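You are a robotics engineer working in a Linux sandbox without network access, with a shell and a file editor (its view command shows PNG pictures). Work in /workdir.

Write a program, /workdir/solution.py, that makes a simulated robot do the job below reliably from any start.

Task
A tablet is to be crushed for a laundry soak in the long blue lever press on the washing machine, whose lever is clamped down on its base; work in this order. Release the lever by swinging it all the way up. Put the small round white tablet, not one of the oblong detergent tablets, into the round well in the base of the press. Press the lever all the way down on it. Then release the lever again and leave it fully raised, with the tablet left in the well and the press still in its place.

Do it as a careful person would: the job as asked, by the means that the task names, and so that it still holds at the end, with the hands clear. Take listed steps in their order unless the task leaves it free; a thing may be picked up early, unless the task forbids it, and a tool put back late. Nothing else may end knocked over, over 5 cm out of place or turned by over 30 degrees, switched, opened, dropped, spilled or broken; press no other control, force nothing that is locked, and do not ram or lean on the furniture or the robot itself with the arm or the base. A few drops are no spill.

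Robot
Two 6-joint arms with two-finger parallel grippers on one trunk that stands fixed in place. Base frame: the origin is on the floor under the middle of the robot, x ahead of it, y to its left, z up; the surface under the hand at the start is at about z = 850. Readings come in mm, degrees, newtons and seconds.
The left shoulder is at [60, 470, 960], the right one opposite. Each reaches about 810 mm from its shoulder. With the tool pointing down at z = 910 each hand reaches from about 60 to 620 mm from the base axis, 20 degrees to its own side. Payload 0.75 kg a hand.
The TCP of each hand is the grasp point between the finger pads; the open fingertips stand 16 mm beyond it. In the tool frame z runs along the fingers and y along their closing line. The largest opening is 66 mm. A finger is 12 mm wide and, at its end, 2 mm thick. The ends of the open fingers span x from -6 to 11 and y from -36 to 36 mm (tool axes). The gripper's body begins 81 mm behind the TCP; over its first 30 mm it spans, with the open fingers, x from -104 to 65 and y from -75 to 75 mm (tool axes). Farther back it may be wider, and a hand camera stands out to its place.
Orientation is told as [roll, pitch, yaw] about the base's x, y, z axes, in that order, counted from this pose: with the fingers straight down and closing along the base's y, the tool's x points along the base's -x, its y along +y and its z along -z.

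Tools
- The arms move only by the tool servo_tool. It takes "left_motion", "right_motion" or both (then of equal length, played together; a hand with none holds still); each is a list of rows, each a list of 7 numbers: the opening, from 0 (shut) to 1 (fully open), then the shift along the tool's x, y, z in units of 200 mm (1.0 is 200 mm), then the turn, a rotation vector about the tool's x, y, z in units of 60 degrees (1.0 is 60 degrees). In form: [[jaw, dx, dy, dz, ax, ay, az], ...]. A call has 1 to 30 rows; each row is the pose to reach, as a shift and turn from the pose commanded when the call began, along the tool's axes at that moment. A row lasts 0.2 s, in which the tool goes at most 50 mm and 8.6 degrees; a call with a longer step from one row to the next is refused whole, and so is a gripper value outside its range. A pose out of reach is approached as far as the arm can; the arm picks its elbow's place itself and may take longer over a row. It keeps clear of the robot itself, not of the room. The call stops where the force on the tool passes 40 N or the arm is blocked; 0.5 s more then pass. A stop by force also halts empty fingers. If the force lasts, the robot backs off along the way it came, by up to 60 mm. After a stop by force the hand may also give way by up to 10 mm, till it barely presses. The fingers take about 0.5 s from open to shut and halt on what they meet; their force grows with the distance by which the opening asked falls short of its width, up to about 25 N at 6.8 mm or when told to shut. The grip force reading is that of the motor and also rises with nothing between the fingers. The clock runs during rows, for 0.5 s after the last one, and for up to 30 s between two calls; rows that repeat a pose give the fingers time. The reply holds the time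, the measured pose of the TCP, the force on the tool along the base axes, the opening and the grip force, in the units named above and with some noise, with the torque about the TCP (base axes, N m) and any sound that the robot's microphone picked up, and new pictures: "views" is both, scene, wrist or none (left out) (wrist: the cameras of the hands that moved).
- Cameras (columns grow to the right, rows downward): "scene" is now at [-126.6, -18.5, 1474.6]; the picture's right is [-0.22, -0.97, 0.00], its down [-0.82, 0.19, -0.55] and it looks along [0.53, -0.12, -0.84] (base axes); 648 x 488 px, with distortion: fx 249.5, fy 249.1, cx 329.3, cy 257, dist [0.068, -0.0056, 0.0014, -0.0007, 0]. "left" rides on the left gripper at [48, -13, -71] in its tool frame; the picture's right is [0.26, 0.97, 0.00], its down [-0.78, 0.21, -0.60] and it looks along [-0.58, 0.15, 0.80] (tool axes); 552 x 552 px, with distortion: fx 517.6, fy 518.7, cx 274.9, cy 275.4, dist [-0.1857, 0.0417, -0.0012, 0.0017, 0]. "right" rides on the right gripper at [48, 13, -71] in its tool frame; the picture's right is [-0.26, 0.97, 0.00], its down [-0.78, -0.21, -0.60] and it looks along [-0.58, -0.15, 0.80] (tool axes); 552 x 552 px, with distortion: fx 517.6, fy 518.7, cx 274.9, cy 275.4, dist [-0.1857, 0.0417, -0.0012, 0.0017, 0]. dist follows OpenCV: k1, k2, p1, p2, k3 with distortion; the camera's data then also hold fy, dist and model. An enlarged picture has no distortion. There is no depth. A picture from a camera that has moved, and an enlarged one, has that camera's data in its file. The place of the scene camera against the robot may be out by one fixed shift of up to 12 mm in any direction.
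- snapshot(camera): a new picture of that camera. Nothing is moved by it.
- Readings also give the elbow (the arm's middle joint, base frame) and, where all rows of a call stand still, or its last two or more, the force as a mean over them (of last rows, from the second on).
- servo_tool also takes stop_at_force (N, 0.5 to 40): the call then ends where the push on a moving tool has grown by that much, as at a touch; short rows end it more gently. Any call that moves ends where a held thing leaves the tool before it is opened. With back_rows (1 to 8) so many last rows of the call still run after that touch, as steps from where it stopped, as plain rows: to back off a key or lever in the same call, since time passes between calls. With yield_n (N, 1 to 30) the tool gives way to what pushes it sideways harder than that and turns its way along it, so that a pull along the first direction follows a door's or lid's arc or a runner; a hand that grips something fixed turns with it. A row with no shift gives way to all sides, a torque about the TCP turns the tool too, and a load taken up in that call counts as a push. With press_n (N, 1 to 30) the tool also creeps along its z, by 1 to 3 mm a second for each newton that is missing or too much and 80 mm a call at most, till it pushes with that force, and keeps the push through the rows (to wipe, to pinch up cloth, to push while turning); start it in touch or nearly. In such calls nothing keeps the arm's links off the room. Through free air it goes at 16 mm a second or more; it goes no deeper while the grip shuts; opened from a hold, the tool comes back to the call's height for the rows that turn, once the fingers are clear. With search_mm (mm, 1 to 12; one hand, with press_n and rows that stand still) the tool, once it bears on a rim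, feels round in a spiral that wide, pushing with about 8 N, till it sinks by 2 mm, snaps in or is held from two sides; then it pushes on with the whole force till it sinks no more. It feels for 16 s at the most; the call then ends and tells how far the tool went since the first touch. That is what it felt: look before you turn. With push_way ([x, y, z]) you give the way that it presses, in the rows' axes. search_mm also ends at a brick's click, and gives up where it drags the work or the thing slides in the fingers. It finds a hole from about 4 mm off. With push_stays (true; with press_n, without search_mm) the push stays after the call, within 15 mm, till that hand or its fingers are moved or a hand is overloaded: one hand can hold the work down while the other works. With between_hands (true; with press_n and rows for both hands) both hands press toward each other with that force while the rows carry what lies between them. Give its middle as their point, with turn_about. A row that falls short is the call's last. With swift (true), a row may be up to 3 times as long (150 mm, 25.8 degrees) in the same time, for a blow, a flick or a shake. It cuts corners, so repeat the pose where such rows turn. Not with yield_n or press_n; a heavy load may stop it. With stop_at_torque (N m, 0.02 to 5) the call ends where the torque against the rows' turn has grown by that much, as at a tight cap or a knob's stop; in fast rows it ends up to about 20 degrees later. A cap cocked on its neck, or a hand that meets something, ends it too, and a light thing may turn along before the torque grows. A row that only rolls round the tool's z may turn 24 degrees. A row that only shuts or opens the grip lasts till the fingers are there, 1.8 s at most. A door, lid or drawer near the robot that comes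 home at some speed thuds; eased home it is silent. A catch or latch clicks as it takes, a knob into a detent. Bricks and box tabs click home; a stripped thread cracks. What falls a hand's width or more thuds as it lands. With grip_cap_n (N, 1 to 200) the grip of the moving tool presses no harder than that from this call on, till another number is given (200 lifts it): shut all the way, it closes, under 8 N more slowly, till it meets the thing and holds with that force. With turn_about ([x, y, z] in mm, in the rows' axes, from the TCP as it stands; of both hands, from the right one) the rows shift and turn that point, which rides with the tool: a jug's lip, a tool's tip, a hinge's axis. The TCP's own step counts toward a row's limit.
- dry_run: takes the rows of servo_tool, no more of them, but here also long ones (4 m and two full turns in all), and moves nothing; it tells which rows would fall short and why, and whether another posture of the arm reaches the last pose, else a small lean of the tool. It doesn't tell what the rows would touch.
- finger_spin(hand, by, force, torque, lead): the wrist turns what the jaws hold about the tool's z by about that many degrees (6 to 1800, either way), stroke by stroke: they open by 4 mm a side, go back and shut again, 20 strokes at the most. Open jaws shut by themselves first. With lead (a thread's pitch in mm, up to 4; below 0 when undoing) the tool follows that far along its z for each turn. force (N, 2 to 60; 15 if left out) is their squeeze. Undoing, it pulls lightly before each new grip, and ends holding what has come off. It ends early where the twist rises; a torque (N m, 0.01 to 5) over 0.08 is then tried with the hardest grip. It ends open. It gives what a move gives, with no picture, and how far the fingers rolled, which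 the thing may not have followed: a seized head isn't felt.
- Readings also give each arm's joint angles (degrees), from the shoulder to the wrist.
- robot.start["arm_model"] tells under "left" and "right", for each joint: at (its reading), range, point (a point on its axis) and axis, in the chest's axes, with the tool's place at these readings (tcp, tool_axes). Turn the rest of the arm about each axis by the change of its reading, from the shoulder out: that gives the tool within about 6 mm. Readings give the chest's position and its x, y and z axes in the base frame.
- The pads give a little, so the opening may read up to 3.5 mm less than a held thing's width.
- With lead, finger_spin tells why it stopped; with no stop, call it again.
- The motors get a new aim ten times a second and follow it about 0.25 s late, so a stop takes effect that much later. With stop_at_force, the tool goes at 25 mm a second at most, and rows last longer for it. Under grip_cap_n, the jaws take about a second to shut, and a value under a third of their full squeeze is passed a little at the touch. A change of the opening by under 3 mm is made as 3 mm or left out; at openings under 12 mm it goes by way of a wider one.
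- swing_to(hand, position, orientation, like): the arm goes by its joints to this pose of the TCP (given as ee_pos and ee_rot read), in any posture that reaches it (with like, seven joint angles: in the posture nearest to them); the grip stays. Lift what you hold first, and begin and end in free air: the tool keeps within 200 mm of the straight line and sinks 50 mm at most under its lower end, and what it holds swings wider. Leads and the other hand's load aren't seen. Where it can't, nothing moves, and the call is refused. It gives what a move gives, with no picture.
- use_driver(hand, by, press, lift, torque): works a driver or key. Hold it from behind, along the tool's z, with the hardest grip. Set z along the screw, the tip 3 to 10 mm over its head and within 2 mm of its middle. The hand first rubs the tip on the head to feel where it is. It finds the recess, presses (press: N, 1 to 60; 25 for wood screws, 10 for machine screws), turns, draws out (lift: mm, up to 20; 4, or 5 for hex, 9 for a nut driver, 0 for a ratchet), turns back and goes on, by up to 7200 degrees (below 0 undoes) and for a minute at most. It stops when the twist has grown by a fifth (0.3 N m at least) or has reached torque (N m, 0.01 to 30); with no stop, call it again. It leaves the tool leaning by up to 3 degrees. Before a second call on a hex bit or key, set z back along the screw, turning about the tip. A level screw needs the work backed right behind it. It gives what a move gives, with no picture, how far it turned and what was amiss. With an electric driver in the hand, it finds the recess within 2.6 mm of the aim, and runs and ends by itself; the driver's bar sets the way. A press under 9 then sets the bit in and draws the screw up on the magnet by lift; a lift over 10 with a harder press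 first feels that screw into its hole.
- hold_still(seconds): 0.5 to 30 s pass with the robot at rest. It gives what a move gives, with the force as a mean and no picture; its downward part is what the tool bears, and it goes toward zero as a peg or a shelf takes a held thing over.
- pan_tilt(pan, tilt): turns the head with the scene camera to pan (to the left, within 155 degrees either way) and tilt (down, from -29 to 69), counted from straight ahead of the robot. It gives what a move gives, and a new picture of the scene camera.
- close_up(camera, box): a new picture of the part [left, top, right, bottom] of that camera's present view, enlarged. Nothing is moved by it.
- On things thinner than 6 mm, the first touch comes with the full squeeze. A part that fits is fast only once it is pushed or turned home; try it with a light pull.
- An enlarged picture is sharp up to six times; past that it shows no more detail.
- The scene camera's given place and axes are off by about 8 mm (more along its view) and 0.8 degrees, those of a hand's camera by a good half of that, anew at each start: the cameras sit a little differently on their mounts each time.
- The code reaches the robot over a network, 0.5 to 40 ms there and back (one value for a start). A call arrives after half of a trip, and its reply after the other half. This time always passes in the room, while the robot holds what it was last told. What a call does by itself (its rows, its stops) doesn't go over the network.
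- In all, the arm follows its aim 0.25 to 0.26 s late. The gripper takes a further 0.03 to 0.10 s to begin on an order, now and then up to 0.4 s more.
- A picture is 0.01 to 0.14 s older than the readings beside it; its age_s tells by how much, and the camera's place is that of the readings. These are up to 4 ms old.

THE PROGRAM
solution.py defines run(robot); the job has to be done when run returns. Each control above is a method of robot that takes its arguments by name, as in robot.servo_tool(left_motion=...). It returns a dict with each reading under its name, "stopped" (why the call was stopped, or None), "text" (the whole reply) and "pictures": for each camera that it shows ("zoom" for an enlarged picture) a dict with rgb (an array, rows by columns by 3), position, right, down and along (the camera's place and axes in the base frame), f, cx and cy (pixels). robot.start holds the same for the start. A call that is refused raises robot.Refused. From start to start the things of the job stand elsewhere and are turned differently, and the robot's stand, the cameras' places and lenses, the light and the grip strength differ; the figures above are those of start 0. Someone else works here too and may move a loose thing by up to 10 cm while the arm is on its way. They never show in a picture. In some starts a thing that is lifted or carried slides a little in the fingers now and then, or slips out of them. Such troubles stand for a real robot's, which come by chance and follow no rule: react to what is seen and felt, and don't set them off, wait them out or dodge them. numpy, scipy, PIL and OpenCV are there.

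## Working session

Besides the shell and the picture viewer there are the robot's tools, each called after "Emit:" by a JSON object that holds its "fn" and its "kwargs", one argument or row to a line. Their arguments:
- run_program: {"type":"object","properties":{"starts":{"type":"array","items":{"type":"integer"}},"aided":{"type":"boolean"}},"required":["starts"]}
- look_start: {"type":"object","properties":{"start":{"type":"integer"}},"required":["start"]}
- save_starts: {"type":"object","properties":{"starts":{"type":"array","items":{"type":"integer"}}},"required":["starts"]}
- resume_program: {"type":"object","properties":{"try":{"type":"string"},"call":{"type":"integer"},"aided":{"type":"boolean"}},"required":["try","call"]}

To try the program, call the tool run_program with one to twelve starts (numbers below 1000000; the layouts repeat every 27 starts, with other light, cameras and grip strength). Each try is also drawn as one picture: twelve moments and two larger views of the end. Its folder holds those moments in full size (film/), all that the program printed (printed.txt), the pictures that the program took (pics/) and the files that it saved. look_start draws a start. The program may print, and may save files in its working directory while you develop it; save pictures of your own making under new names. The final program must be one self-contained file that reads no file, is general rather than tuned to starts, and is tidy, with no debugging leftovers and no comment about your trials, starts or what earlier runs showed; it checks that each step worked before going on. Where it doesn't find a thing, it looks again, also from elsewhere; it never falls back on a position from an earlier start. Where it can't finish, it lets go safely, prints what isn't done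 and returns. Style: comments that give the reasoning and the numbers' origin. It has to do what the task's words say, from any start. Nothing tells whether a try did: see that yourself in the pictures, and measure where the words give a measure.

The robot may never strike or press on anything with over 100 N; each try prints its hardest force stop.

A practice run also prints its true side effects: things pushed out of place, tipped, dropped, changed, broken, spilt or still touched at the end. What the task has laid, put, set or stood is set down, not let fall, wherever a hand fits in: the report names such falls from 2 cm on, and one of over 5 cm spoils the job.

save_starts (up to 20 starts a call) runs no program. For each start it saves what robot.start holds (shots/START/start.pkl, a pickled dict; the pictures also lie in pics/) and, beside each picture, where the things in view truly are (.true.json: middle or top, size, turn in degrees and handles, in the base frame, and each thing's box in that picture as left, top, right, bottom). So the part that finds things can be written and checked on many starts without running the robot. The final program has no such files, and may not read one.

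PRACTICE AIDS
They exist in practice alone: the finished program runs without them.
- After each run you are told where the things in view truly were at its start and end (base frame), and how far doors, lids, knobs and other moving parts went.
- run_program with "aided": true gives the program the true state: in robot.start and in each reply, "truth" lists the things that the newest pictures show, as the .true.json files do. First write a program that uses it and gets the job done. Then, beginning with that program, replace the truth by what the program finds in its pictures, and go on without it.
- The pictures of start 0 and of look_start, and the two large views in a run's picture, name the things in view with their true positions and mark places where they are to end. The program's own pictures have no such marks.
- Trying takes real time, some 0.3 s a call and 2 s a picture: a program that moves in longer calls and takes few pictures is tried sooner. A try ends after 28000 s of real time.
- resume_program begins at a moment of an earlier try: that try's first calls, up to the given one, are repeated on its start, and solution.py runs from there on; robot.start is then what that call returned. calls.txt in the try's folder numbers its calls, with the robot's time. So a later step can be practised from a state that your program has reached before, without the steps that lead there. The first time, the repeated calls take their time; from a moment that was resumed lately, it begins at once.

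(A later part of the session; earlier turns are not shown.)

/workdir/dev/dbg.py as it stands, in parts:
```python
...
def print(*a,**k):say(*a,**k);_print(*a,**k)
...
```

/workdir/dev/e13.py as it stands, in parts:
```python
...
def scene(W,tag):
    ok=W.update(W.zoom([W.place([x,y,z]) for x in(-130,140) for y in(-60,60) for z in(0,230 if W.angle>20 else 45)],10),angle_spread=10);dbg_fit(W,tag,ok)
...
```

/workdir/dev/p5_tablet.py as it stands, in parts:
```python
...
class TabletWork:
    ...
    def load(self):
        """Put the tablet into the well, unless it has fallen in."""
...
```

```bash
cd /workdir/dev; cat p3_press.py
```

```text
# ------------------------------------------------------------------ the press
# Its frame: origin on the machine's top under the middle of the base, x toward
# the hinge, z up. The sizes come from edge fits to pictures from all sides.

HINGE = np.array([80.0, 0.0, 36.0])
WELL, WELL_RADIUS = np.array([30.0, 0.0, 16.0]), 20.0       # middle of the well's floor
RIM_RADIUS, RIM_Z = 27.3, 19.0              # outer top edge of the steel ring
RAM = np.array([-50.0, 0.0, -12.0])         # middle of the steel ram, from the hinge of the lowered lever
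LEVER_TRAVEL = 100.0                        # from clamped down to its upper stop
LEVER = 1                                   # its place in press_parts
CUBE = np.array([[x, y, z] for x in (-1, 1) for y in (-1, 1) for z in (-1, 1)])


def press_parts(angle):
    """Base, lever and the two cheeks as rounded boxes: middle, half sizes, rounding, axes."""
    flat, swung = np.eye(3), turn(y=angle)
    return [(np.array([0, 0, 5.0]), np.array([100, 37.5, 5.0]), 3.5, flat),
            (HINGE + swung @ [-90, 0, 1.0], np.array([100.3, 15, 5.2]), 3.5, swung),
            (np.array([78, 22.4, 26.0]), np.array([17.5, 3.7, 18]), 2.0, flat),
            (np.array([78, -22.4, 26.0]), np.array([17.5, 3.7, 18]), 2.0, flat)]


def crosses(eye, points, part):
    """Whether the lines of sight through these points meet a box."""
    middle, half, _, axes = part
    start, ways = (eye - middle) @ axes, (points - eye) @ axes + 1e-9
    a, b = (-half - start) / ways, (half - start) / ways
    return np.minimum(a, b).max(axis=1) < np.maximum(a, b).min(axis=1)


def contour_marks(eye, parts):
    """Marks, 4 mm apart, on the box edges that bound each part as seen from `eye`: part, edge's axis, place."""
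    marks = []
    for index, (middle, half, rounding, axes) in enumerate(parts):
        local, core = (eye - middle) @ axes, half - rounding
        for axis in range(3):
            i, j = (axis + 1) % 3, (axis + 2) % 3
            count = max(1, int(core[axis] / 2))
            for si, sj in ((-1, -1), (-1, 1), (1, -1), (1, 1)):
                if (si * local[i] > core[i]) != (sj * local[j] > core[j]):
                    place = np.zeros((count, 3))
                    place[:, i], place[:, j], place[:, axis] = si, sj, (2 * np.arange(count) + 1) / count - 1
                    marks += [(index, axis, *p) for p in place]
    return np.array(marks)


def contour(eye, parts, marks):
    """The points where lines of sight graze the rounded edges at these marks, outward normals, edge directions."""
    index, axis = marks[:, :2].astype(int).T
    middle, half, rounding, axes = (np.array(column)[index] for column in zip(*parts))
    core = middle + np.einsum("nij,nj->ni", axes, marks[:, 2:] * (half - rounding[:, None]))
    along = axes[np.arange(len(axis)), :, axis]
    normals = unit(np.cross(along, core - eye))
    normals *= np.sign((normals * (core - middle)).sum(axis=1))[:, None]
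    return core + rounding[:, None] * normals, normals, along


def balanced(rgb):
    """The picture with its colour cast taken out, by its light grey parts."""
    rgb = rgb.astype(float)
    high, low = rgb.max(axis=2), rgb.min(axis=2)
    grey = (high > 110) & (high < 250) & (high - low < 0.2 * high)
    if grey.sum() < 500:
        return rgb
    cast = np.median(rgb[grey], axis=0)
    return rgb * cast.mean() / cast


def blueness(rgb):
    rgb = balanced(rgb)
    return gaussian_filter(rgb[..., 2] - rgb[..., 0], 1)


def silhouette(camera, angle, shape):
    """Mask of the press, for a camera given in the frame of the press."""
    mask = np.zeros(shape, np.uint8)
    for middle, half, _, axes in press_parts(angle):
        corners = camera.project(middle + (CUBE * half) @ axes.T)
        cv2.fillConvexPoly(mask, cv2.convexHull(np.clip(corners, -3000, 3000).astype(np.int32)), 1)
    return mask


def rough_press(camera, angles):
    """The x, y, heading and lever angle at which the silhouette best covers the strong blue of a picture, or None."""
    strong = (blueness(camera.picture["rgb"]) > 45).astype(np.float32)
    best, best_score = None, 0
    for heading, angle in product(range(-40, 41, 8), angles):
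        origin = camera.on_level(np.array(strong.shape[::-1]) * [0.5, 0.6], TOP_Z)[0]
        for _ in range(3):                  # drawn anew at each better place, for the perspective
            model = silhouette(camera.within(origin, turn(z=heading)), angle, strong.shape).astype(np.float32)
            halo = cv2.dilate(model, np.ones((21, 21), np.uint8))
            u, v, width, height = cv2.boundingRect(halo.astype(np.uint8))
            if width == 0:
                break
            match = cv2.matchTemplate(strong, (2 * model - halo)[v:v + height, u:u + width], cv2.TM_CCORR)
            _, score, _, corner = cv2.minMaxLoc(match)
            origin = camera.on_level(camera.project(origin) + np.subtract(corner, (u, v)), TOP_Z)[0]
        else:
            # The steel parts cost the press up to 0.3 of its area; other blue things and slivers score under 0.4.
            if score > max(best_score, 0.5 * model.sum(), 1500):
                best, best_score = [*origin[:2], heading, angle], score
    return best


class PressEdges:
    """The edges of the press that a camera should see: its outline, and the far half of the well's rim."""

    def __init__(self, camera, angle, blue, hidden):
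        self.blue, self.hidden = blue, hidden
        eye, parts = camera.position, press_parts(angle)
        ram = (HINGE + parts[LEVER][3] @ RAM, np.array([18, 18, 9.0]), 0, parts[LEVER][3])
        marks = contour_marks(eye, parts)
        points, outward, along = contour(eye, parts, marks)
        free = ~crosses(eye, points, ram) | (np.linalg.norm(points - eye, axis=1) < np.linalg.norm(ram[0] - eye) - 20)
        for index, part in enumerate(parts):
            free &= (marks[:, 0] == index) | ~crosses(eye, points + 1.5 * outward, part)
        around = np.radians(np.arange(0, 360, 8))
        spokes = np.column_stack([np.cos(around), np.sin(around), 0 * around])
        rim = [WELL[0], 0, RIM_Z] + RIM_RADIUS * spokes
        far = ((rim - eye) * spokes).sum(axis=1) > 0
        for part in parts[1:] + [ram]:
            far &= ~crosses(eye, rim + 1.5 * spokes, part) & ~crosses(eye, rim - 1.5 * spokes, part)
        across = unit(np.cross(np.cross(UP, spokes), rim - eye))
        inward = -across * np.sign((across * spokes).sum(axis=1))[:, None]     # from blue to steel
        self.marks, self.rim = marks[free], rim[far]
        points, outward = np.vstack([points[free], rim[far]]), np.vstack([outward[free], inward[far]])
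        self.pixels = camera.project(points)
        self.normals = unit(camera.project(points + 0.5 * outward) - self.pixels)
        self.expected = ((sample(hidden, self.pixels) == 0) & (sample(hidden, self.pixels + 5 * self.normals) == 0)
                         & ((points - eye) @ camera.axes[:, 2] > 20))
        # Pixels of outline that each mark stands for: few where an edge is seen end-on.
        along = np.vstack([along[free], np.cross(UP, spokes)[far]])
        self.lengths = np.linalg.norm(camera.project(points + 4 * along) - self.pixels, axis=1) * self.expected
        # An edge fits within 2 px, or from close by within the 1.5 mm to which the model's roundings are good.
        self.tolerance = np.maximum(2.0, 1.5 * camera.focal[0] / np.linalg.norm(points - eye, axis=1))
        self.on_lever = np.r_[self.marks[:, 0] == LEVER, np.zeros(len(self.rim), bool)]
        self.found, self.edges = self.expected, self.pixels

    def seek(self, reach):
        """Find each edge by itself, within `reach` pixels."""
        def blue_to_other(inside, outside):
            return ((sample(self.blue, inside) > 22) & (sample(self.blue, outside) < 28)
                    & (sample(self.hidden, inside) == 0) & (sample(self.hidden, outside) == 0))

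        found, self.edges = find_steps(-self.blue, self.pixels, self.normals, reach, 4, blue_to_other)
        self.found = found & self.expected

    def seek_whole(self, reach):
        """Shift the outline as a whole to where it best has blue inside and none outside."""
        shifts = np.array(list(product(range(-reach, reach + 1, 8), repeat=2)))
        pixels, normals = self.pixels[self.expected] + shifts[:, None], self.normals[self.expected]
        score = sum((sample(self.blue, pixels - gap * normals) > 40) & (sample(self.blue, pixels + gap * normals) < 28)
                    for gap in (8, 16, 30)) @ self.lengths[self.expected]
        self.edges = self.pixels + shifts[np.argmax(score - 0.5 * np.linalg.norm(shifts, axis=1))]

    def misfit(self, camera, angle):
        """Pixels from each edge of the model to the one found; 0 where none was."""
        points = np.vstack([contour(camera.position, press_parts(angle), self.marks)[0], self.rim])
        return np.where(self.found, ((camera.project(points) - self.edges) * self.normals).sum(axis=1), 0)


class World:
    """A Kalman estimate of the press's place and of the errors of the robot's own readings.

    Every look at the press refines both, so a hand that has looked at it from
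    close by knows its fingertips against the press to about a millimetre.
    """

    PRESS, SCENE = slice(0, 3), slice(3, 9)                 # x, y, heading; shift and turn of the scene camera
    # The side view is always taken in one posture. With joint offsets of its
    # own, which then stay the same, it tells truly how far the press has moved.
    OFFSETS = {"left": slice(9, 15), "right": slice(15, 21), "side view": slice(21, 27)}
    HOME = slice(27, 29)                    # where the press belongs; this too is known better with every look
    # What the robot's data sheet allows the scene camera, and joint offsets
    # that give the hands its few millimetres and 2 to 6 degrees.
    SPREAD = np.array([30, 30, 10] + [10, 10, 10, 0.8, 0.8, 0.8] + [0.7, 0.7, 1.0, 2.5, 2.5, 3.0] * 3 + [1, 1])
    # What those offsets leave unexplained in a single look.
    LOOK_SPREAD = np.array([0.5, 0.5, 0.5, 0.25, 0.25, 0.25])

    def __init__(self, robot):
        self.robot = robot
        self.left, self.right = Arm(robot, "left"), Arm(robot, "right")
        self.left.other, self.right.other = self.right, self.left
        self.state = np.zeros(len(self.SPREAD))
        self.covariance = np.diag(self.SPREAD ** 2)
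        right, side = self.OFFSETS["right"], self.OFFSETS["side view"]      # one arm, so mostly the same offsets
        self.covariance[right, side] = self.covariance[side, right] = 0.85 * self.covariance[right, right]
        self.looked_from, self.overview = {}, None
        self.left_astray = None             # how far from home the hands left the press; None while they move it
        self.angle, self.friction = 0.0, 3000.0             # the lever's angle, and the N mm that its hinge takes
        self.pinning = 30.0                 # newtons on the base, until the force reading allows more
        self.tablet_met = False             # by the ram

    def frame(self, state=None):
        x, y, heading = (self.state if state is None else state)[self.PRESS]
        return np.array([x, y, TOP_Z]), turn(z=heading)

    def place(self, point):
        """A point of the press in the base frame."""
        origin, rot = self.frame()
        return origin + rot @ point

    def local(self, point):
        """A point of the base frame in that of the press."""
        origin, rot = self.frame()
        return (point - origin) @ rot

    @property
    def astray(self):
        return self.state[:2] - self.state[self.HOME]

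    def set_home(self):
        """The press belongs where it is now: that part of the state becomes a copy of its place, errors and all."""
        copy = np.r_[:self.HOME.start, 0, 1]
        self.state, self.covariance = self.state[copy], self.covariance[np.ix_(copy, copy)]
        self.covariance[self.HOME, self.HOME] += 0.1 * np.eye(2)
        self.left_astray = np.zeros(2)

    def scene_camera(self, picture, state=None):
        return Camera(picture).nudged((self.state if state is None else state)[self.SCENE])

    def loosen(self, place, heading):
        """Allow for the press having moved since the last look."""
        self.covariance[self.PRESS, self.PRESS] += np.diag([place ** 2, place ** 2, heading ** 2])

    def update(self, picture, arm=None, view=None, angle_spread=1.0):
        """Fit the press in a hand's picture, or with no arm in a scene picture. False if it doesn't fit."""
        blue = blueness(picture["rgb"])
        hidden = arm.finger_mask(blue.shape) if arm else np.zeros(blue.shape)
        hidden = np.maximum(hidden, cv2.morphologyEx(((picture["rgb"].max(axis=2) < 70) & (blue < 8)).astype(float),
                                                     cv2.MORPH_OPEN, np.ones((15, 15))))     # the other hand
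        if arm:                             # the offsets change with the posture, so the newest look counts most
            own, moved = self.OFFSETS[view], np.abs(arm.q - self.looked_from.get(view, arm.q)).max()
            self.covariance[own, own] += np.diag(self.SPREAD[own] * min(moved / 100, 0.5)) ** 2
            self.looked_from[view] = arm.q
        # Fitted are the state, this look's own error and the lever's angle, all in units of their spread.
        size = len(self.state)
        prior = np.r_[self.state, np.zeros(6), np.clip(self.angle, 0, LEVER_TRAVEL)]
        root = block_diag(np.linalg.cholesky(self.covariance), np.diag(self.LOOK_SPREAD * (1 if arm else 0.1)), angle_spread)

        def unpack(z):
            s = prior + root @ z
            if arm:
                camera = arm.camera(picture, s[own]).nudged(s[size:-1], about=arm.pose[0])
            else:
                camera = self.scene_camera(picture, s).nudged(s[size:-1])
            return camera.within(*self.frame(s)), s[-1]

        def refine(wide, angle_guess):
            z = np.r_[np.zeros(size + 6), angle_guess]
            for reach in wide + (40, 24, 12, 6, 4):
                edges = PressEdges(*unpack(z), blue, hidden)
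                if reach in wide:
                    edges.seek_whole(reach)
                else:
                    edges.seek(reach)
                for _ in range(4):                          # Gauss-Newton with Cauchy weights
                    misfit = edges.misfit(*unpack(z))
                    jac = np.array([edges.misfit(*unpack(z + 1e-3 * e)) - misfit for e in np.eye(len(z))]).T / 1e-3
                    weight = np.minimum(edges.lengths / 6, 1) / ((reach / 5) ** 2 + misfit ** 2)
                    information = jac.T @ (jac * weight[:, None]) + np.eye(len(z))
                    z = z - np.linalg.solve(information, jac.T @ (weight * misfit) + z)
            edges.seek(10)
            fitting = edges.lengths * (edges.found & (np.abs(edges.misfit(*unpack(z))) < edges.tolerance))
            # The share of the outline that fits, lever and rest alike; 250 px is the least that is trusted.
            share = min(fitting.sum() / max(edges.lengths.sum(), 250),
                        (fitting[edges.on_lever].sum() + 60) / (edges.lengths[edges.on_lever].sum() + 60))
            note(share - z @ z / 400, unpack(z), edges, fitting > 0, z)
            return share - z @ z / 400, z, information

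        # Before its first look a hand can be 25 mm off, which takes the wide search.
        fits = []
        for start in (((), 0), ((144, 64), 0), ((64,), 1.5), ((64,), -1.5)):
            fits.append(refine(*start))
            if fits[-1][0] > 0.88:
                break
        quality, z, information = max(fits, key=lambda fit: fit[0])
        result = prior + root @ z
        if quality < 0.5 or not -5 < result[-1] < LEVER_TRAVEL + 5:
            return False
        self.state, self.angle = result[:size], result[-1]
        self.covariance = (root @ np.linalg.solve(information, root.T))[:size, :size]
        for hand in (self.left, self.right):
            hand.offset = self.state[self.OFFSETS[hand.side]]
        return True

    def look(self, arm, angle_spread=1.0, view=None):
        """Refine the estimate by a hand's picture; a second one is fitted more freely."""
        if not self.update(arm.snapshot(), arm, view or arm.side, angle_spread):
            self.loosen(8, 3)
            check(self.update(arm.snapshot(), arm, view or arm.side, 2 * angle_spread), "the press isn't where it was")

    def side_look(self):
        """Look with base and lever in one picture, from 330 mm to the side: that tells the lever's angle best."""
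        hand = self.right
        rot = self.frame()[1] @ leaning(24, 75) @ turn(z=180)
        eye = self.place([25, 0, 80]) - 330 * rot @ hand.mount.axes[:, 2]
        hand.opening = FULL_OPEN
        check(hand.travel(hand.posture_for(eye - rot @ hand.mount.position, rot)), "the way to the side view is blocked")
        self.look(hand, angle_spread=5, view="side view")
        say(f'side view {self.angle:.1f} {self.astray} {self.state[2]:.1f}',tru(self))

    def zoom(self, points, margin):
        """An enlarged scene picture round these points of the room."""
        height, width = self.overview["rgb"].shape[:2]
        pixels = self.scene_camera(self.overview).project(points)
        low, high = pixels.min(axis=0) - margin, pixels.max(axis=0) + margin
        box = np.clip(np.r_[low, high], 0, [width, height, width, height])
        return self.robot.close_up(camera="scene", box=[int(v) for v in box])["pictures"]["zoom"]

    def survey(self):
        """Find the press in the scene camera, with both hands out of the way; from other head poses if need be."""
        wide = [[x, y, TOP_Z + z] for x in (250, 680) for y in (-200, 200) for z in (0, 150)]
        any_angle = np.arange(0, LEVER_TRAVEL + 1, 10), 8.0
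        angles, angle_spread = ([0.0], 3.0) if self.overview is None else any_angle     # clamped down at first
        for pan, tilt in ((0, 45), (0, 45), (20, 35), (-20, 55)):
            self.overview = self.robot.pan_tilt(pan=pan, tilt=tilt)["pictures"]["scene"]
            found = rough_press(self.scene_camera(self.zoom(wide, 0)), angles)
            if found is not None:
                if np.linalg.norm(found[:2] - self.state[:2]) > 15 or abs(found[2] - self.state[2]) > 8:
                    self.state[self.PRESS] = found[:3]
                    self.loosen(20, 6)
                self.loosen(8, 3)
                self.angle = found[3]
                corners = [self.place(middle + axes @ (corner * half))
                           for middle, half, _, axes in press_parts(self.angle) for corner in CUBE]
                if self.update(self.zoom(corners, 14), angle_spread=angle_spread):
                    return
            angles, angle_spread = any_angle
        raise Trouble("the press isn't to be seen")

    def start_over(self):
        """Park both hands and find the press and its lever anew."""
        for _ in range(3):
            self.right.park()
            self.left.park()
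            self.survey()
            with suppress(Slip):
                self.side_look()
                if self.left_astray is not None and np.linalg.norm(self.astray - self.left_astray) > 20:
                    self.set_home()         # someone else has moved it, so that is its place now
                self.left_astray = self.astray
                return
        raise Trouble("the press isn't to be seen from the side")

    def persist(self, step, *arguments):
        """Do a step of the job. After a slip, look at everything anew and go on from how things then stand."""
        for _ in range(6):
            try:
                return step(*arguments)
            except Slip as slip:
                complaint = str(slip)
                print(f"{complaint}; looking again")
                self.start_over()
        raise Trouble(complaint)
```

```bash
cd /workdir/dev; cat p5_tablet.py; tail -60 ../runs/159_start53/log.txt
```

```text
# ------------------------------------------------------------------ the tablet

TABLET_RADIUS, TABLET_HALF = 9.0, 3.0
OUTLINE_RADIUS = 8.9                        # its rim has 16 facets
SOAP_TOP = 26.0                             # the highest thing near the press that the tablet can lie on
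GRIP = HEEL + [1.7, 0, 1.0]                 # under the held tablet's middle: level with the heel, 2 mm ahead
GRIP_FORCE = 10                             # newtons; a tablet splits at about 30
# Ways to take it: tilt, and heading from the line of the arm. In that line the wrist roll is at its stop, so a
# held tablet stays on one side of it. The first two suit the well; the others, a tablet beside the soap or the base.
APPROACHES = ((30, -18), (30, 20), (30, -40), (15, -40), (35, 45), (15, 45))
PICK_OPEN = 30.0                            # 6 mm to spare on either side of the tablet
IN_WELL = 16.0                              # it has 11 mm of play there, and against the wall it is seen up to 4 mm farther out
SPOKES = np.array([turn(z=around)[:, 0] for around in range(0, 360, 15)])      # directions in which its outline is tested
GRID = 0.5                                  # mm to a pixel of a view from above


def seek_tablet(camera, near, span, heights):
    """The best likeness of the tablet within `span` of a place, lying on one of these heights: score and middle.

    The score is the share of its outline that has an edge, for a white inside: 0.7 or more
    on the soap, 0.45 to 0.7 on the white top or in the well, and up to 0.35 for other things.
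    """
    rgb = cv2.GaussianBlur(balanced(camera.picture["rgb"]).astype(np.float32), (0, 0), 0.8)
    steps = np.arange(-span - 14, span + 14.1, GRID)
    best = 0.0, near
    for height in heights:
        grid = np.stack(np.broadcast_arrays(near[0] + steps[:, None], near[1] + steps, TOP_Z + height + TABLET_HALF), -1)
        pixels = camera.project(grid.reshape(-1, 3)).reshape(*grid.shape[:2], 2).astype(np.float32)
        view = cv2.remap(rgb, pixels, None, cv2.INTER_LINEAR, borderMode=cv2.BORDER_REPLICATE)
        shade = 220 * np.log(view + 20)     # like grey levels in full light, and with as much contrast in shadow
        slope_x, slope_y = (gaussian_filter(shade, (0.8, 0.8, 0), order=order) for order in ((1, 0, 0), (0, 1, 0)))
        sight = grid[len(steps) // 2, len(steps) // 2] - camera.position
        side = 0.6 * TABLET_HALF * sight[:2] / sight[2]     # seen aslant, its bevelled side lengthens it
        score = np.zeros(grid.shape[:2])
        for spoke in SPOKES[:, :2]:
            x, y = spoke
            across = np.linalg.norm(slope_x * x + slope_y * y, axis=2)
            along = np.linalg.norm(slope_y * x - slope_x * y, axis=2)
            edge = np.clip((across - 1.5 * along) / (across + 4), 0, 1)
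            offset = (OUTLINE_RADIUS * spoke + side * np.tanh(4 * side @ spoke)) / GRID
            score += shift(edge, -offset, order=1) / len(SPOKES)
        inside = cv2.blur(view, (21, 21))
        score *= (inside.min(axis=2) > 0.75 * inside.max(axis=2)) & (inside.min(axis=2) > 40)
        peak = np.unravel_index(score.argmax(), score.shape)
        if score[peak] > best[0]:
            best = score[peak], grid[peak]
    return best


def ground(world, camera, points):
    """The height of what a picture from above shows at these points.

    The machine's top is white, the base is blue, and anything else that is coloured is taken for the soap.
    """
    rgb = balanced(camera.picture["rgb"])
    coloured = (np.ptp(rgb, axis=2) > 0.2 * rgb.max(axis=2)) & (rgb.max(axis=2) > 40)
    heights = sample(coloured * np.where(rgb[..., 2] > rgb[..., 0], BASE_TOP, SOAP_TOP), camera.project(points), 0)
    off_well = np.linalg.norm((world.local(points) - WELL)[:, :2], axis=1)
    return np.select([off_well < WELL_RADIUS, off_well < RIM_RADIUS], [WELL[2], RIM_Z], heights)


class TabletWork:
    """Taking the tablet from where it lies to the well."""

    def __init__(self, world):
        self.world, self.hand = world, world.right
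        self.approach, self.misses = APPROACHES[0], 0

    def pose(self, point, up=0.0, approach=None):
        """The hand's pose with the tablet's underside, held or to be held, so far over a point."""
        tilt, heading = approach or self.approach
        x, y, _ = point - self.hand.shoulder
        rot = leaning(tilt, np.degrees(np.arctan2(y, x)) + heading)
        return point + up * UP - rot @ GRIP, rot

    def underside(self):
        position, rot = self.hand.pose
        return position + rot @ GRIP

    def hover(self, point, back):
        """Bring the open hand to look at a point from so far back along its fingers."""
        hand, (position, rot) = self.hand, self.pose(point)
        hand.opening = FULL_OPEN
        check(hand.travel(hand.posture_for(position - (back + 50) * rot[:, 2], rot)), "the way to the tablet is blocked")
        check(hand.go(position - back * rot[:, 2], rot), "the way to the tablet is blocked")

    def withdraw(self):
        position, rot = self.hand.pose
        with suppress(Slip):
            self.hand.go(position - 30 * rot[:, 2], step=8)
            self.hand.go(position - 110 * rot[:, 2])

    def views(self):
        """Cameras and the squares to search with them: from the head, then from the hand all round the soap."""
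        world, hand = self.world, self.hand
        hand.park()
        for y in (-130, 130):
            near = world.place([0, y, SOAP_TOP / 2])
            yield world.scene_camera(world.zoom([near], 54)), near, 130
        for x, y in ((-10, -50), (-50, -150), (50, -150), (-10, -230), (-40, 60)):
            near = world.place([x, y, SOAP_TOP / 2])
            with suppress(Slip):
                self.hover(near, 120)
                yield hand.camera(hand.snapshot()), near, 70

    def find(self):
        best = 0, None
        for camera, near, span in self.views():
            found = seek_tablet(camera, near, span, [SOAP_TOP / 2])
            say('seek',round(found[0],2),self.world.local(found[1]));keep(camera,near,span,[13])
            best = max(best, found, key=lambda f: f[0])
            if best[0] > 0.6:
                break
        check(best[0] > 0.37, "the tablet isn't to be seen")
        return best[1] - TABLET_HALF * UP

    def sight(self, near):
        """Where the tablet's underside is by a picture from close by, and that picture's camera."""
        self.hover(near, 70)
        camera = self.hand.camera(self.hand.snapshot())
        score, middle = seek_tablet(camera, near, 50, (0, SOAP_TOP / 2, SOAP_TOP))
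        check(score > 0.4, "the tablet isn't where it was seen")
        height = np.percentile(ground(self.world, camera, middle + 13 * SPOKES), 60)        # of what it lies on
        say('sight',round(score,2),self.world.local(middle),height,trutab(self.world));keep(camera,near,50,(0,13,26))
        return camera.on_level(camera.project(middle), TOP_Z + height + TABLET_HALF)[0] - TABLET_HALF * UP, camera

    def choose_approach(self, place, camera):
        """The way in which the fingers would sink least into what stands round the tablet; after a miss, the next best."""
        fingers = np.array([[2.7 + x * (5 + back / 5), side * (PICK_OPEN / 2 + y * (2 + back / 4)), 16 - back]
                            for x, y, side, back in product((-1, 0, 1), (0, 1), (-1, 1), range(0, 32, 4))])
        costs = []
        for approach in APPROACHES:
            position, rot = self.pose(place, 4, approach)
            points = position + fingers @ rot.T
            sunk = np.maximum(TOP_Z + ground(self.world, camera, points) - points[:, 2], 0).sum()
            with suppress(Slip):
                self.hand.posture_for(*self.pose(place, 22, approach))
                costs.append((sunk, len(costs), approach))
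        say('approach',[(round(c[0]),c[2]) for c in sorted(costs)])
        check(costs, "the tablet is out of reach")
        self.approach = sorted(costs)[self.misses % len(costs)][2]

    def touch_down(self, point):
        """Lower the hand till it trails its way by 2.5 mm, then take the load off."""
        hand = self.hand
        hand.settle(*self.pose(point, 8), within=0.8)
        for depth in (4, 9, 14, 19):
            check(hand.go(*self.pose(point, -depth), step=4), "the hand met something")
            say('down',depth,self.underside()-point,hand.force)
            if self.underside()[2] > point[2] - depth + 2.5:
                break
        hand.send([hand.q + SAG + hand.strain(hand.q, 3 * UP)] * 2)      # within the joints' friction

    @property
    def holding(self):
        return self.hand.opening == 0 and 13 < self.hand.width < 20

    def pick(self, place, camera):
        hand = self.hand
        self.choose_approach(place, camera)
        if self.approach != APPROACHES[0]:
            place, _ = self.sight(place)
        hand.opening = PICK_OPEN
        check(hand.go(*self.pose(place, 22)), "the way to the tablet is blocked")
        # A last look, in the hand's shadow and so with a lower score, for the last millimetres.
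        score, middle = seek_tablet(hand.camera(hand.snapshot()), place, 10, [place[2] - TOP_Z])
        say('close',round(score,2),middle-place)
        check(score > 0.3, "the tablet isn't where it was seen")
        place = middle - TABLET_HALF * UP
        self.misses += 1
        check(hand.go(*self.pose(place, 8), step=6), "the way to the tablet is blocked")
        self.touch_down(place)
        hand.jaws(0, rows=3, grip_cap_n=GRIP_FORCE)
        say('grip',hand.width,hand.reply['right_gripper_force'],self.underside()-place)
        check(self.holding, "the tablet isn't between the fingers")
        self.misses = 0

    def carry(self, point):
        """Take the tablet over a point, just clear of the soap so that it can't fall far."""
        undisturbed = self.hand.go(*self.pose(point * [1, 1, 0], TOP_Z + SOAP_TOP + 8), step=12)
        say('carry',self.hand.width,trutab(self.world))
        check(self.holding, "the tablet has slipped from the fingers")
        check(undisturbed, "the way to the well is blocked")

    def set_down(self, point):
        hand = self.hand
        self.touch_down(point)
        hand.jaws(23, rows=3)
        hand.go(*self.pose(self.underside(), 18), step=6)
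        hand.jaws(FULL_OPEN, rows=2)

    def take_to_well(self):
        """If that fails with the tablet still in the hand, it is laid back where it was."""
        world = self.world
        origin, approach = self.underside(), self.approach
        try:
            self.carry(origin)
            self.approach = APPROACHES[0 if approach[1] < 0 else 1]
            self.carry(world.place(WELL))
            world.look(self.hand)
            self.set_down(world.place(WELL))
        finally:
            if self.holding:
                self.approach = approach
                self.carry(origin)
                self.set_down(origin)

    def off_well(self, point):
        return np.linalg.norm((self.world.local(point) - WELL)[:2])

    def seen_in_well(self):
        """Whether the hand's camera shows the tablet, or lumps of it, in the well. Its powder lies flat and has no edge."""
        world, hand = self.world, self.hand
        world.look(hand)
        camera = hand.camera(hand.reply["pictures"]["right"])
        score, middle = seek_tablet(camera, world.place(WELL), IN_WELL, [WELL[2]])
        say('seat',round(score,2),world.local(middle),trutab(world),tru(world));keep(camera,world.place(WELL),13,[16])
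        return score > 0.42 and self.off_well(middle) < IN_WELL

    def uncrushed(self):
        self.approach = APPROACHES[0]
        try:
            self.hover(self.world.place(WELL), 30)
            return self.seen_in_well()
        finally:
            self.withdraw()

    def load(self):
        """Put the tablet into the well, unless it has fallen in."""
        self.approach = APPROACHES[0]
        near = self.find()
        try:
            place, camera = self.sight(near)
            if self.off_well(place) > IN_WELL:
                self.pick(place, camera)
                self.take_to_well()
            check(self.seen_in_well(), "the tablet isn't seen in the well")
        finally:
            self.hand.jaws(max(self.hand.opening, 25), rows=2)
            self.withdraw()
>12.7 felt 14.61 f4421 F27,30 L-14.3 P449,51/3 
>19.0 felt 20.44 f3988 F26,33 L-20.2 P449,51/3 
>25.3 felt 26.07 f3667 F30,35 L-25.9 P449,50/3 
>31.7 felt 32.21 f3504 F24,34 L-32.1 P448,50/3 
   slid 3.0 tip [-54.7  21.7  12.6] P[452.8  52.2   2.4] lim 36.5
>38.0 felt 37.52 f3382 F21,34 L-38.1 P448,50/3 
   slid -1.3 tip [-54.2  22.   12.5] P[451.8  51.8   2.4] lim 36.5
>43.3 felt 42.94 f3490 F24,34 L-43.3 P448,50/3 
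   slid 0.1 tip [-54.3  22.   12.6] P[451.8  51.7   2.4] lim 36.5
>49.2 felt 48.26 f3582 F23,34 L-48.8 P448,50/3 
   slid -0.1 tip [-54.2  22.   12.5] P[451.7  51.8   2.4] lim 37.0
>55.0 felt 54.04 f3788 F25,32 L-54.7 P448,50/3 
pin [-48.  -19.   11.8]
   slid 0.6 tip [-48.5 -19.   11.7] P[452.6  52.6   2.4] lim 36.3
>60.0 felt 58.40 f4006 F29,36 L-59.2 P449,49/3 
   slid 0.0 tip [-48.5 -19.   11.7] P[452.8  52.6   2.4] lim 33.9
>66.0 felt 65.34 f4373 F26,40 L-66.3 P449,49/3 
   slid 0.5 tip [-49.1 -19.   11.9] P[452.8  52.5   2.4] lim 33.8
>72.0 felt 71.38 f4526 F27,35 L-72.5 P449,49/3 
   slid 0.7 tip [-49.8 -19.   11.7] P[453.1  52.1   2.4] lim 31.5
>78.0 felt 77.26 f4668 F26,39 L-78.6 P449,49/3 
the hold on the base gave way; looking again
side view 79.4 [ 9.5 -3.8] 4.5 L-79.1 P449,49/4
pin [-47.8 -19.4  11.9]
drag [-9.4  3.8] [-9.9  4.   0.2] L-79.0 P441,51/3
   slid 9.3 tip [-52.2 -17.3  12.1] P[455.2  57.    3.5] lim 30.5
>90.5 felt 84.31 f4700 F26,30 L-85.7 P450,57/4 
side view 86.3 [9.5 4.6] 4.5 L-85.7 P449,57/4
drag [-9.5 -4.6] [-12.7  -2.9   0.1] L-86.9 P437,54/3
pin [-47.7 -18.   12.1]
   slid 10.7 tip [-53.5 -14.5  12.1] P[452.8  57.6   3.9] lim 31.0
>97.6 felt 91.26 f4700 F26,29 L-92.7 P448,61/5 
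side view 93.5 [7.6 7.7] 5.3 L-92.7 P448,60/5
drag [-7.6 -7.7] [-5.4 -6.1 -0.1] L-92.7 P442,55/5
pin [-48.  -19.3  12. ]
   slid 17.1 tip [-59.8 -15.6  12.7] P[463.3  57.    6.3] lim 29.2
>103.0 felt 94.70 f4700 F27,33 L-96.1 P457,61/9 
side view 97.2 [19.2  5.4] 7.1 L-96.5 P459,58/7
drag [-19.2  -5.4] [-20.8  -4.9   0. ] L-97.0 P439,53/6
pin [-47.6 -19.1  12.1]
   slid 8.2 tip [-51.3 -15.9  12.1] P[453.5  57.3   6.9] lim 30.2
>103.0 felt 97.51 f4700 F25,31 L-98.6 P449,59/7 
side view 99.8 [9.1 5.5] 7.4 L-99.0 P449,58/7
drag [-9.1 -5.5] [-11.1  -4.6  -0.2] L-99.7 P438,54/7
pin [-48.1 -19.5  12.3]
the press isn't where it was; looking again
side view 100.3 [-0.9 -0.1] 8.0 L-99.7 P439,53/7
pin [-48.1 -19.7  12. ]
the press isn't where it was; looking again
side view 100.3 [-0.2 -0.9] 8.3 L-99.7 P439,52/7
pin [-48.5 -19.6  12. ]
the press isn't where it was; looking again
side view 100.2 [ 0.2 -1.8] 8.7 L-99.6 P440,51/8
pin [-48.2 -19.8  12.2]
the press isn't where it was; looking again
side view 100.2 [ 0.9 -2.9] 9.2 L-99.6 P440,50/8
pin [-48.3 -18.9  12.1]
the press isn't where it was; looking again
side view 100.2 [ 1.6 -3.9] 9.6 L-99.6 P441,49/9
Stopped, as the press isn't where it was. Not done: release the lever again.
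```

```bash
cd /workdir/runs/159_start53; ls fit_*.jpg | tail -30 | tr '\n' ' '; ls look_*.pkl | tr '\n' ' '; grep -n "BAD\| q0" log.txt | head -20; echo; cat ../159_start51/log.txt | sed -n 1,200p | cut -c1-150 | tail -90
```

```text
fit_46_l.jpg fit_47_l.jpg fit_48_r.jpg fit_49_r.jpg fit_50_S.jpg fit_51_s.jpg fit_52_l.jpg fit_53_l.jpg fit_54_r.jpg fit_55_r.jpg fit_56_S.jpg fit_57_s.jpg fit_58_l.jpg fit_59_l.jpg fit_60_r.jpg fit_61_r.jpg fit_62_S.jpg fit_63_s.jpg fit_64_l.jpg fit_65_l.jpg fit_66_r.jpg fit_67_r.jpg fit_68_S.jpg fit_69_s.jpg fit_70_l.jpg fit_71_l.jpg fit_72_r.jpg fit_73_r.jpg fit_74_S.jpg fit_75_s.jpg look_18.pkl 53:  18r q0.61 z5 a74.0 [444.2  51.2   3.5]

bore 0.0 L-10.2 P257,-3/1/T29 T[273.0, -1.0, 851.0]/29
  off L-10.2 P257,-3/1/T29 T[273.0, -1.0, 851.0]/29
>4.0 felt -2.24 f4059 F4,3 L-10.2 P257,-3/1/T29 
>0.0 felt -6.55 f4059 F7,1 L-10.2 P257,-3/1/T29 
>0.0 felt -7.19 f4059 F6,1 L-10.2 P257,-3/1/T29 
>0.0 felt -8.13 f4059 F9,2 L-10.2 P257,-3/1/T29 
bore 0.0 L-10.2 P257,-3/1/T29 T[273.0, -1.0, 851.0]/29
side view 3.0 [-132.8  -22.8] 21.0 L-10.2 P257,-3/1/T29
DOWN 3.0 L-10.2 P257,-3/1/T29
  33r q0.60 z7 a8.4 [247.3 -20.5  20.5]
  34r BAD q0.27 z1 a8.7 [247.3 -20.5  20.5]
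  35r BAD q0.34 z0 a7.8 [247.3 -20.5  20.5]
the press isn't where it was; looking again
  36S q0.55 z14 a-0.6 [254.   -4.2   2.9]
  37s q0.58 z80 a4.1 [253.8  -5.    3.1]
side view 4.1 [-128.4   -7.1] 3.1 L-10.3 P257,-3/1/T29
  38r BAD q0.30 z7 a2.2 [253.8  -5.    3.1]
  39r q0.60 z8 a7.3 [253.6 -13.9   9.5]
  40r q0.51 z3 a4.8 [252.3 -15.6   9.6]
>4.8 felt -1.52 f4059 F6,2 L-10.4 P257,-4/1/T29 
>0.0 felt -6.50 f4059 F5,2 L-10.4 P257,-4/1/T29 
>0.0 felt -7.15 f4059 F5,3 L-10.4 P257,-4/1/T29 
>0.0 felt -7.50 f4059 F7,3 L-10.4 P257,-4/1/T29 
bore 0.0 L-10.4 P257,-4/1/T29 T[273.0, -1.0, 851.0]/29
  off L-10.4 P257,-4/1/T29 T[273.0, -1.0, 851.0]/29
>4.0 felt -2.63 f4059 F7,3 L-10.4 P257,-4/1/T29 
>0.0 felt -7.28 f4059 F9,3 L-10.4 P257,-4/1/T29 
>0.0 felt -7.30 f4059 F5,2 L-10.4 P257,-4/1/T29 
>0.0 felt -7.98 f4059 F6,2 L-10.4 P257,-4/1/T29 
bore 0.0 L-10.4 P257,-4/1/T29 T[273.0, -1.0, 851.0]/29
side view 4.4 [ 8.  -5.6] 6.9 L-10.4 P257,-4/1/T29
DOWN 4.4 L-10.4 P257,-4/1/T29
  42r q0.61 z4 a4.2 [259.8 -11.3   7.9]
  43r q0.61 z4 a5.0 [257.9 -11.6   7.8]
>5.0 felt -1.85 f4059 F6,0 L-10.5 P257,-4/1/T29 
the lever is out of reach; looking again
  44S BAD q0.48 z11 a0.0 [341.9  -3.4   0. ]
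  45S BAD q0.49 z10 a0.0 [341.9  -3.4   0. ]
  46S q0.53 z1 a57.8 [251.7  -8.1   1.6]
  47s BAD q0.15 z20 a52.4 [251.7  -8.1   1.6]
  48s BAD q0.22 z5 a46.8 [251.7  -8.1   1.6]
  49S q0.54 z15 a-0.6 [253.5  -5.7   2.8]
side view 4.3 [-0.3 -0.5] 2.8 L-10.6 P257,-4/1/T29
  51r BAD q0.38 z3 a1.5 [253.6  -5.9   2.8]
  52r q0.63 z1 a5.0 [257.1  -6.    5.9]
  53r q0.65 z3 a5.7 [256.4  -8.8   5.9]
>5.7 felt -1.38 f4059 F7,3 L-10.6 P257,-4/1/T29 
>0.0 felt -7.15 f4059 F5,3 L-10.6 P257,-4/1/T29 
>0.0 felt -7.64 f4059 F5,2 L-10.6 P257,-4/1/T29 
>0.0 felt -8.61 f4059 F5,2 L-10.6 P257,-4/1/T29 
bore 0.0 L-10.6 P257,-4/1/T29 T[273.0, -2.0, 851.0]/29
  off L-10.6 P257,-4/1/T29 T[273.0, -2.0, 851.0]/29
>4.0 felt -2.69 f4059 F5,2 L-10.7 P257,-4/1/T29 
>0.0 felt -6.75 f4059 F7,2 L-10.7 P257,-4/1/T29 
>0.0 felt -7.66 f4059 F4,2 L-10.7 P257,-4/1/T29 
>0.0 felt -8.79 f4059 F5,3 L-10.7 P257,-4/1/T29 
bore 0.0 L-10.7 P257,-4/1/T29 T[273.0, -2.0, 851.0]/29
side view 4.6 [ 5.4 -1.6] 4.5 L-10.7 P257,-4/0/T29
DOWN 4.6 L-10.7 P257,-4/0/T29
  55r q0.56 z3 a3.9 [259.   -7.1   5. ]
  56r q0.60 z4 a5.2 [258.4  -7.5   5. ]
>5.2 felt -1.60 f4059 F7,1 L-10.7 P256,-4/0/T29 
>0.0 felt -6.93 f4059 F6,2 L-10.7 P256,-4/0/T29 
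>0.0 felt -8.03 f4059 F5,1 L-10.8 P256,-4/0/T29 
>0.0 felt -8.92 f4059 F4,1 L-10.8 P256,-4/0/T29 
bore 0.0 L-10.8 P256,-4/0/T29 T[273.0, -2.0, 850.0]/29
  off L-10.8 P256,-4/0/T29 T[273.0, -2.0, 850.0]/29
>4.0 felt -2.86 f4059 F6,1 L-10.8 P256,-4/0/T29 
the lever is out of reach; looking again
  57S q0.54 z15 a-0.5 [253.2  -6.4   2.7]
side view 4.5 [-0.8 -1. ] 2.7 L-10.8 P256,-4/0/T29
  59r q0.53 z9 a4.0 [253.4  -6.7   2.8]
  60r BAD q0.41 z2 a4.9 [253.4  -6.7   2.8]
>5.3 felt -1.75 f4059 F6,2 L-10.9 P256,-4/0/T29 
>0.0 felt -7.96 f4059 F9,3 L-10.9 P256,-4/0/T29 
>0.0 felt -8.18 f4059 F5,3 L-10.9 P256,-4/0/T29 
>0.0 felt -9.14 f4059 F6,2 L-10.9 P256,-4/0/T29 
bore 0.0 L-10.9 P256,-4/0/T29 T[272.0, -2.0, 850.0]/29
  off L-10.9 P256,-4/0/T29 T[272.0, -2.0, 850.0]/29
>4.0 felt -2.95 f4059 F3,2 L-10.9 P256,-4/0/T29 
>0.0 felt -6.94 f4059 F5,2 L-10.9 P256,-4/0/T29 
>0.0 felt -7.63 f4059 F7,2 L-10.9 P256,-4/0/T29 
>0.0 felt -8.93 f4059 F5,1 L-10.9 P256,-4/0/T29 
bore 0.0 L-10.9 P256,-4/0/T29 T[272.0, -2.0, 850.0]/29
side view 4.6 [-0.  -2.7] 3.3 L-10.9 P256,-4/0/T29
DOWN 4.6 L-10.9 P256,-4/0/T29
  63r q0.62 z1 a4.0 [253.9  -7.8   3.3]
  64r q0.63 z3 a5.2 [253.6  -8.    3.2]
>5.2 felt -1.12 f4059 F6,1 L-11.0 P256,-4/0/T29 
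>0.0 felt -7.45 f4059 F8,1 L-11.0 P256,-4/0/T29 
```

```bash
cd /workdir/runs/159_start53; python -c "
from PIL import Image
ims=[Image.open(f).resize((450,450)) for f in ['fit_48_r.jpg','fit_49_r.jpg','fit_72_r.jpg']]
W=Image.new('RGB',(1350,450))
for i,m in enumerate(ims):W.paste(m,(450*i,0))
W.save('/tmp/a.jpg')"; grep -n -B3 -A32 "touch" ../159_start51/log.txt | cut -c1-130 | head -70
```

```text
70->11.7 felt 11.54 f4059 F21,33 L-10.5 P381,0/3 
71->11.3 felt 11.43 f4059 F22,33 L-10.3 P381,0/3 
72->10.9 felt 11.29 f4059 F20,33 L-10.2 P381,0/3 
73:touch -0.5 4059 L-10.2 P381,0/3 T[411.0, 3.0, 869.0]/4
74->11.3 felt 10.81 f4059 F21,12 L-10.4 P378,0/3/T5 
75->9.5 felt 9.17 f4059 F22,13 L-10.1 P372,0/3/T15 
76->8.1 felt 7.75 f4059 F21,12 L-9.5 P368,0/3/T20 
77->6.8 felt 6.32 f4059 F23,11 L-9.1 P363,0/3/T26 
78->5.4 felt 0.29 f4059 F17,11 L-9.2 P260,-3/1/T28 
79->4.1 felt 0.31 f4059 F16,10 L-9.2 P260,-3/1/T28 
80->2.7 felt 0.20 f4059 F19,10 L-9.2 P260,-3/1/T28 
81->1.4 felt 0.20 f4059 F24,9 L-9.2 P260,-3/1/T28 
82->0.0 felt 0.33 f4059 F28,9 L-9.2 P260,-3/1/T28 
83->0.0 felt 0.31 f4059 F29,8 L-9.2 P260,-3/1/T28 
84->0.0 felt 0.31 f4059 F30,8 L-9.2 P260,-3/1/T28 
85-bore 0.3 L-9.1 P260,-3/1/T28 T[286.0, 0.0, 859.0]/20
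86-  off L-9.9 P258,-3/1/T28 T[284.0, -1.0, 858.0]/22
87->4.3 felt 0.71 f4059 F15,7 L-10.0 P257,-3/1/T28 
88->0.0 felt -0.18 f4059 F27,7 L-10.0 P257,-3/1/T28 
89->0.0 felt -0.19 f4059 F25,6 L-10.0 P257,-3/1/T28 
90->0.0 felt -0.21 f4059 F29,6 L-9.9 P257,-3/1/T28 
91-bore 0.0 L-9.9 P257,-3/1/T28 T[283.0, -1.0, 857.0]/21
92-  19s BAD q0.17 z39 a1.8 [381.9   0.4   3.4]
93-  20s BAD q0.19 z25 a4.8 [381.9   0.4   3.4]
94-the press isn't where it was; looking again
95-  21S q0.56 z11 a20.5 [256.5  -2.1   3.1]
96-  22s BAD q0.11 z1 a23.6 [256.5  -2.1   3.1]
97-side view 1.6 [-132.5  -28. ] 21.1 L-10.1 P257,-3/1/T28
98-  24r q0.50 z9 a4.5 [249.3 -23.5  20.2]
99-  25r BAD q0.47 z7 a6.9 [249.3 -23.5  20.2]
100-  26r BAD q0.43 z1 a6.4 [249.3 -23.5  20.2]
101-the press isn't where it was; looking again
102-  27S q0.55 z14 a-1.1 [254.6  -3.1   3. ]
103-  28s BAD q0.27 z34 a-7.9 [254.6  -3.1   3. ]
104-side view 1.8 [-138.8  -25.8] 17.4 L-10.1 P257,-3/1/T28
105-  30r q0.62 z7 a4.6 [243.7 -22.3  16.9]
```

View /tmp/a.jpg

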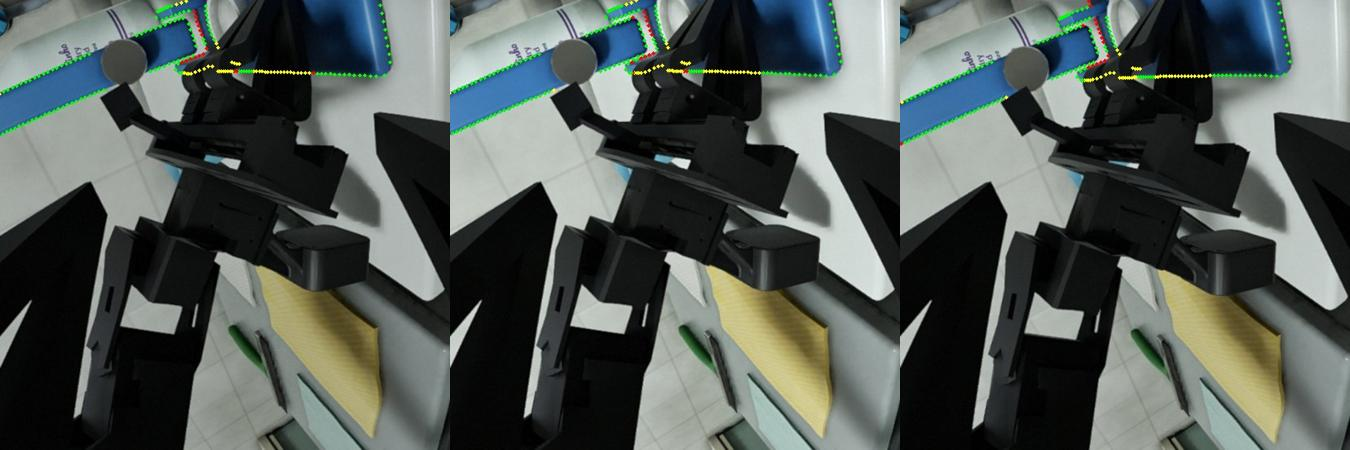

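```bash
cd /workdir; ls shots | tr '\n' ' '; python - <<'P'
import json,glob,os
for s in sorted(os.listdir('shots'),key=int):
    f=glob.glob(f'shots/{s}/pics/*scene.true.json')
    if not f: f=glob.glob(f'shots/{s}/**/*scene*true.json',recursive=True)
    T=json.load(open(f[0]))
    T=T if isinstance(T,list) else T.get('things',T)
    if s=='0':print([t['name'] for t in T])
    p=[t for t in T if t['name']=='pill crusher'][0]
    m=[t for t in T if 'wash' in t['name'] or 'machine' in t['name']]
    print(s,[round(v) for v in p['centre'][:2]],round(p['yaw']+90),[(t['name'],t.get('centre') or t.get('top'),t.get('size'),t.get('yaw')) for t in m])
P
```

```text
0 1 10 11 12 13 14 15 16 17 18 19 2 20 21 22 23 24 25 26 3 4 5 6 7 8 9 ['crusher lever', 'tablet', 'pill crusher', 'gall soap bar', 'button', 'pill crusher', 'sponge', 'washing machine program dial', 'washing machine power button', 'washing machine soap drawer', 'bottle cap', 'dosing cup', 'washing machine start button', 'tumble dryer start button']Traceback (most recent call last):
  File "<stdin>", line 10, in <module>
KeyError: 'centre'
```

```bash
cd /workdir; python - <<'P'
import json,glob,os
for s in sorted(os.listdir('shots'),key=int):
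    f=glob.glob(f'shots/{s}/**/*scene*true.json',recursive=True)
    T=json.load(open(f[0]))
    T=T if isinstance(T,list) else T.get('things',T)
    p=[t for t in T if t['name']=='pill crusher' and 'centre' in t][0]
    m=[t for t in T if 'power button' in t['name'] and 'wash' in t['name']]
    near=[(t['name'][:12],[round(a-b) for a,b in zip(t['centre'][:2],p['centre'][:2])]) for t in T if 'centre' in t and t['name'] not in('pill crusher','crusher lever') and abs(t['centre'][1]-p['centre'][1])<110 and t['centre'][0]-p['centre'][0]>60]
    print(s,[round(v) for v in p['centre'][:2]],round(p['yaw']+90),[[round(v) for v in (t.get('centre') or t.get('top') or t.get('handle') or [0])] for t in m],near)
P
```

```text
0 [399, 0] 0 [[307, -220, 760]] [('bottle cap', [260, 20])]
1 [440, -5] 0 [[307, -270, 760]] [('bottle cap', [260, 20])]
2 [440, 25] 0 [[307, -220, 760]] []
3 [440, 39] 0 [[307, -220, 760]] []
4 [391, 0] 0 [[307, -220, 760]] [('bottle cap', [260, 20]), ('laundry liqu', [260, 20])]
5 [440, 56] 0 [[307, -220, 760]] [('bottle cap', [260, 20])]
6 [440, -8] 0 [[307, -270, 760]] []
7 [440, 33] 0 [[307, -220, 760]] [('bottle cap', [260, 20])]
8 [490, 3] 0 [[357, -270, 760]] []
9 [456, 0] 0 [[357, -220, 760]] []
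10 [440, -26] 0 [[307, -220, 760]] [('bottle cap', [260, 20])]
11 [385, 0] 0 [[307, -220, 760]] [('bottle cap', [260, 20]), ('laundry liqu', [260, 20])]
12 [474, 0] 0 [[307, -220, 760]] []
13 [451, 0] 0 [[357, -220, 760]] [('bottle cap', [260, 20])]
14 [440, -25] 0 [[307, -220, 760]] []
15 [440, 43] 0 [[307, -220, 760]] []
16 [475, -50] 0 [[307, -270, 760]] []
17 [400, -50] 0 [[307, -270, 760]] [('bottle cap', [260, 20]), ('laundry liqu', [260, 20])]
18 [458, 50] 0 [[357, -170, 760]] []
19 [454, 0] 0 [[357, -220, 760]] []
20 [409, 0] 0 [[307, -220, 760]] [('bottle cap', [260, 20])]
21 [401, 50] 0 [[307, -170, 760]] [('bottle cap', [260, 20])]
22 [440, -14] 0 [[307, -270, 760]] []
23 [462, 50] 0 [[357, -170, 760]] [('bottle cap', [260, 20])]
24 [383, 0] 0 [[307, -220, 760]] [('bottle cap', [260, 20]), ('laundry liqu', [260, 20])]
25 [440, 53] 0 [] [('bottle cap', [260, 20])]
26 [440, 53] 0 [[307, -220, 760]] [('bottle cap', [260, 20])]
```

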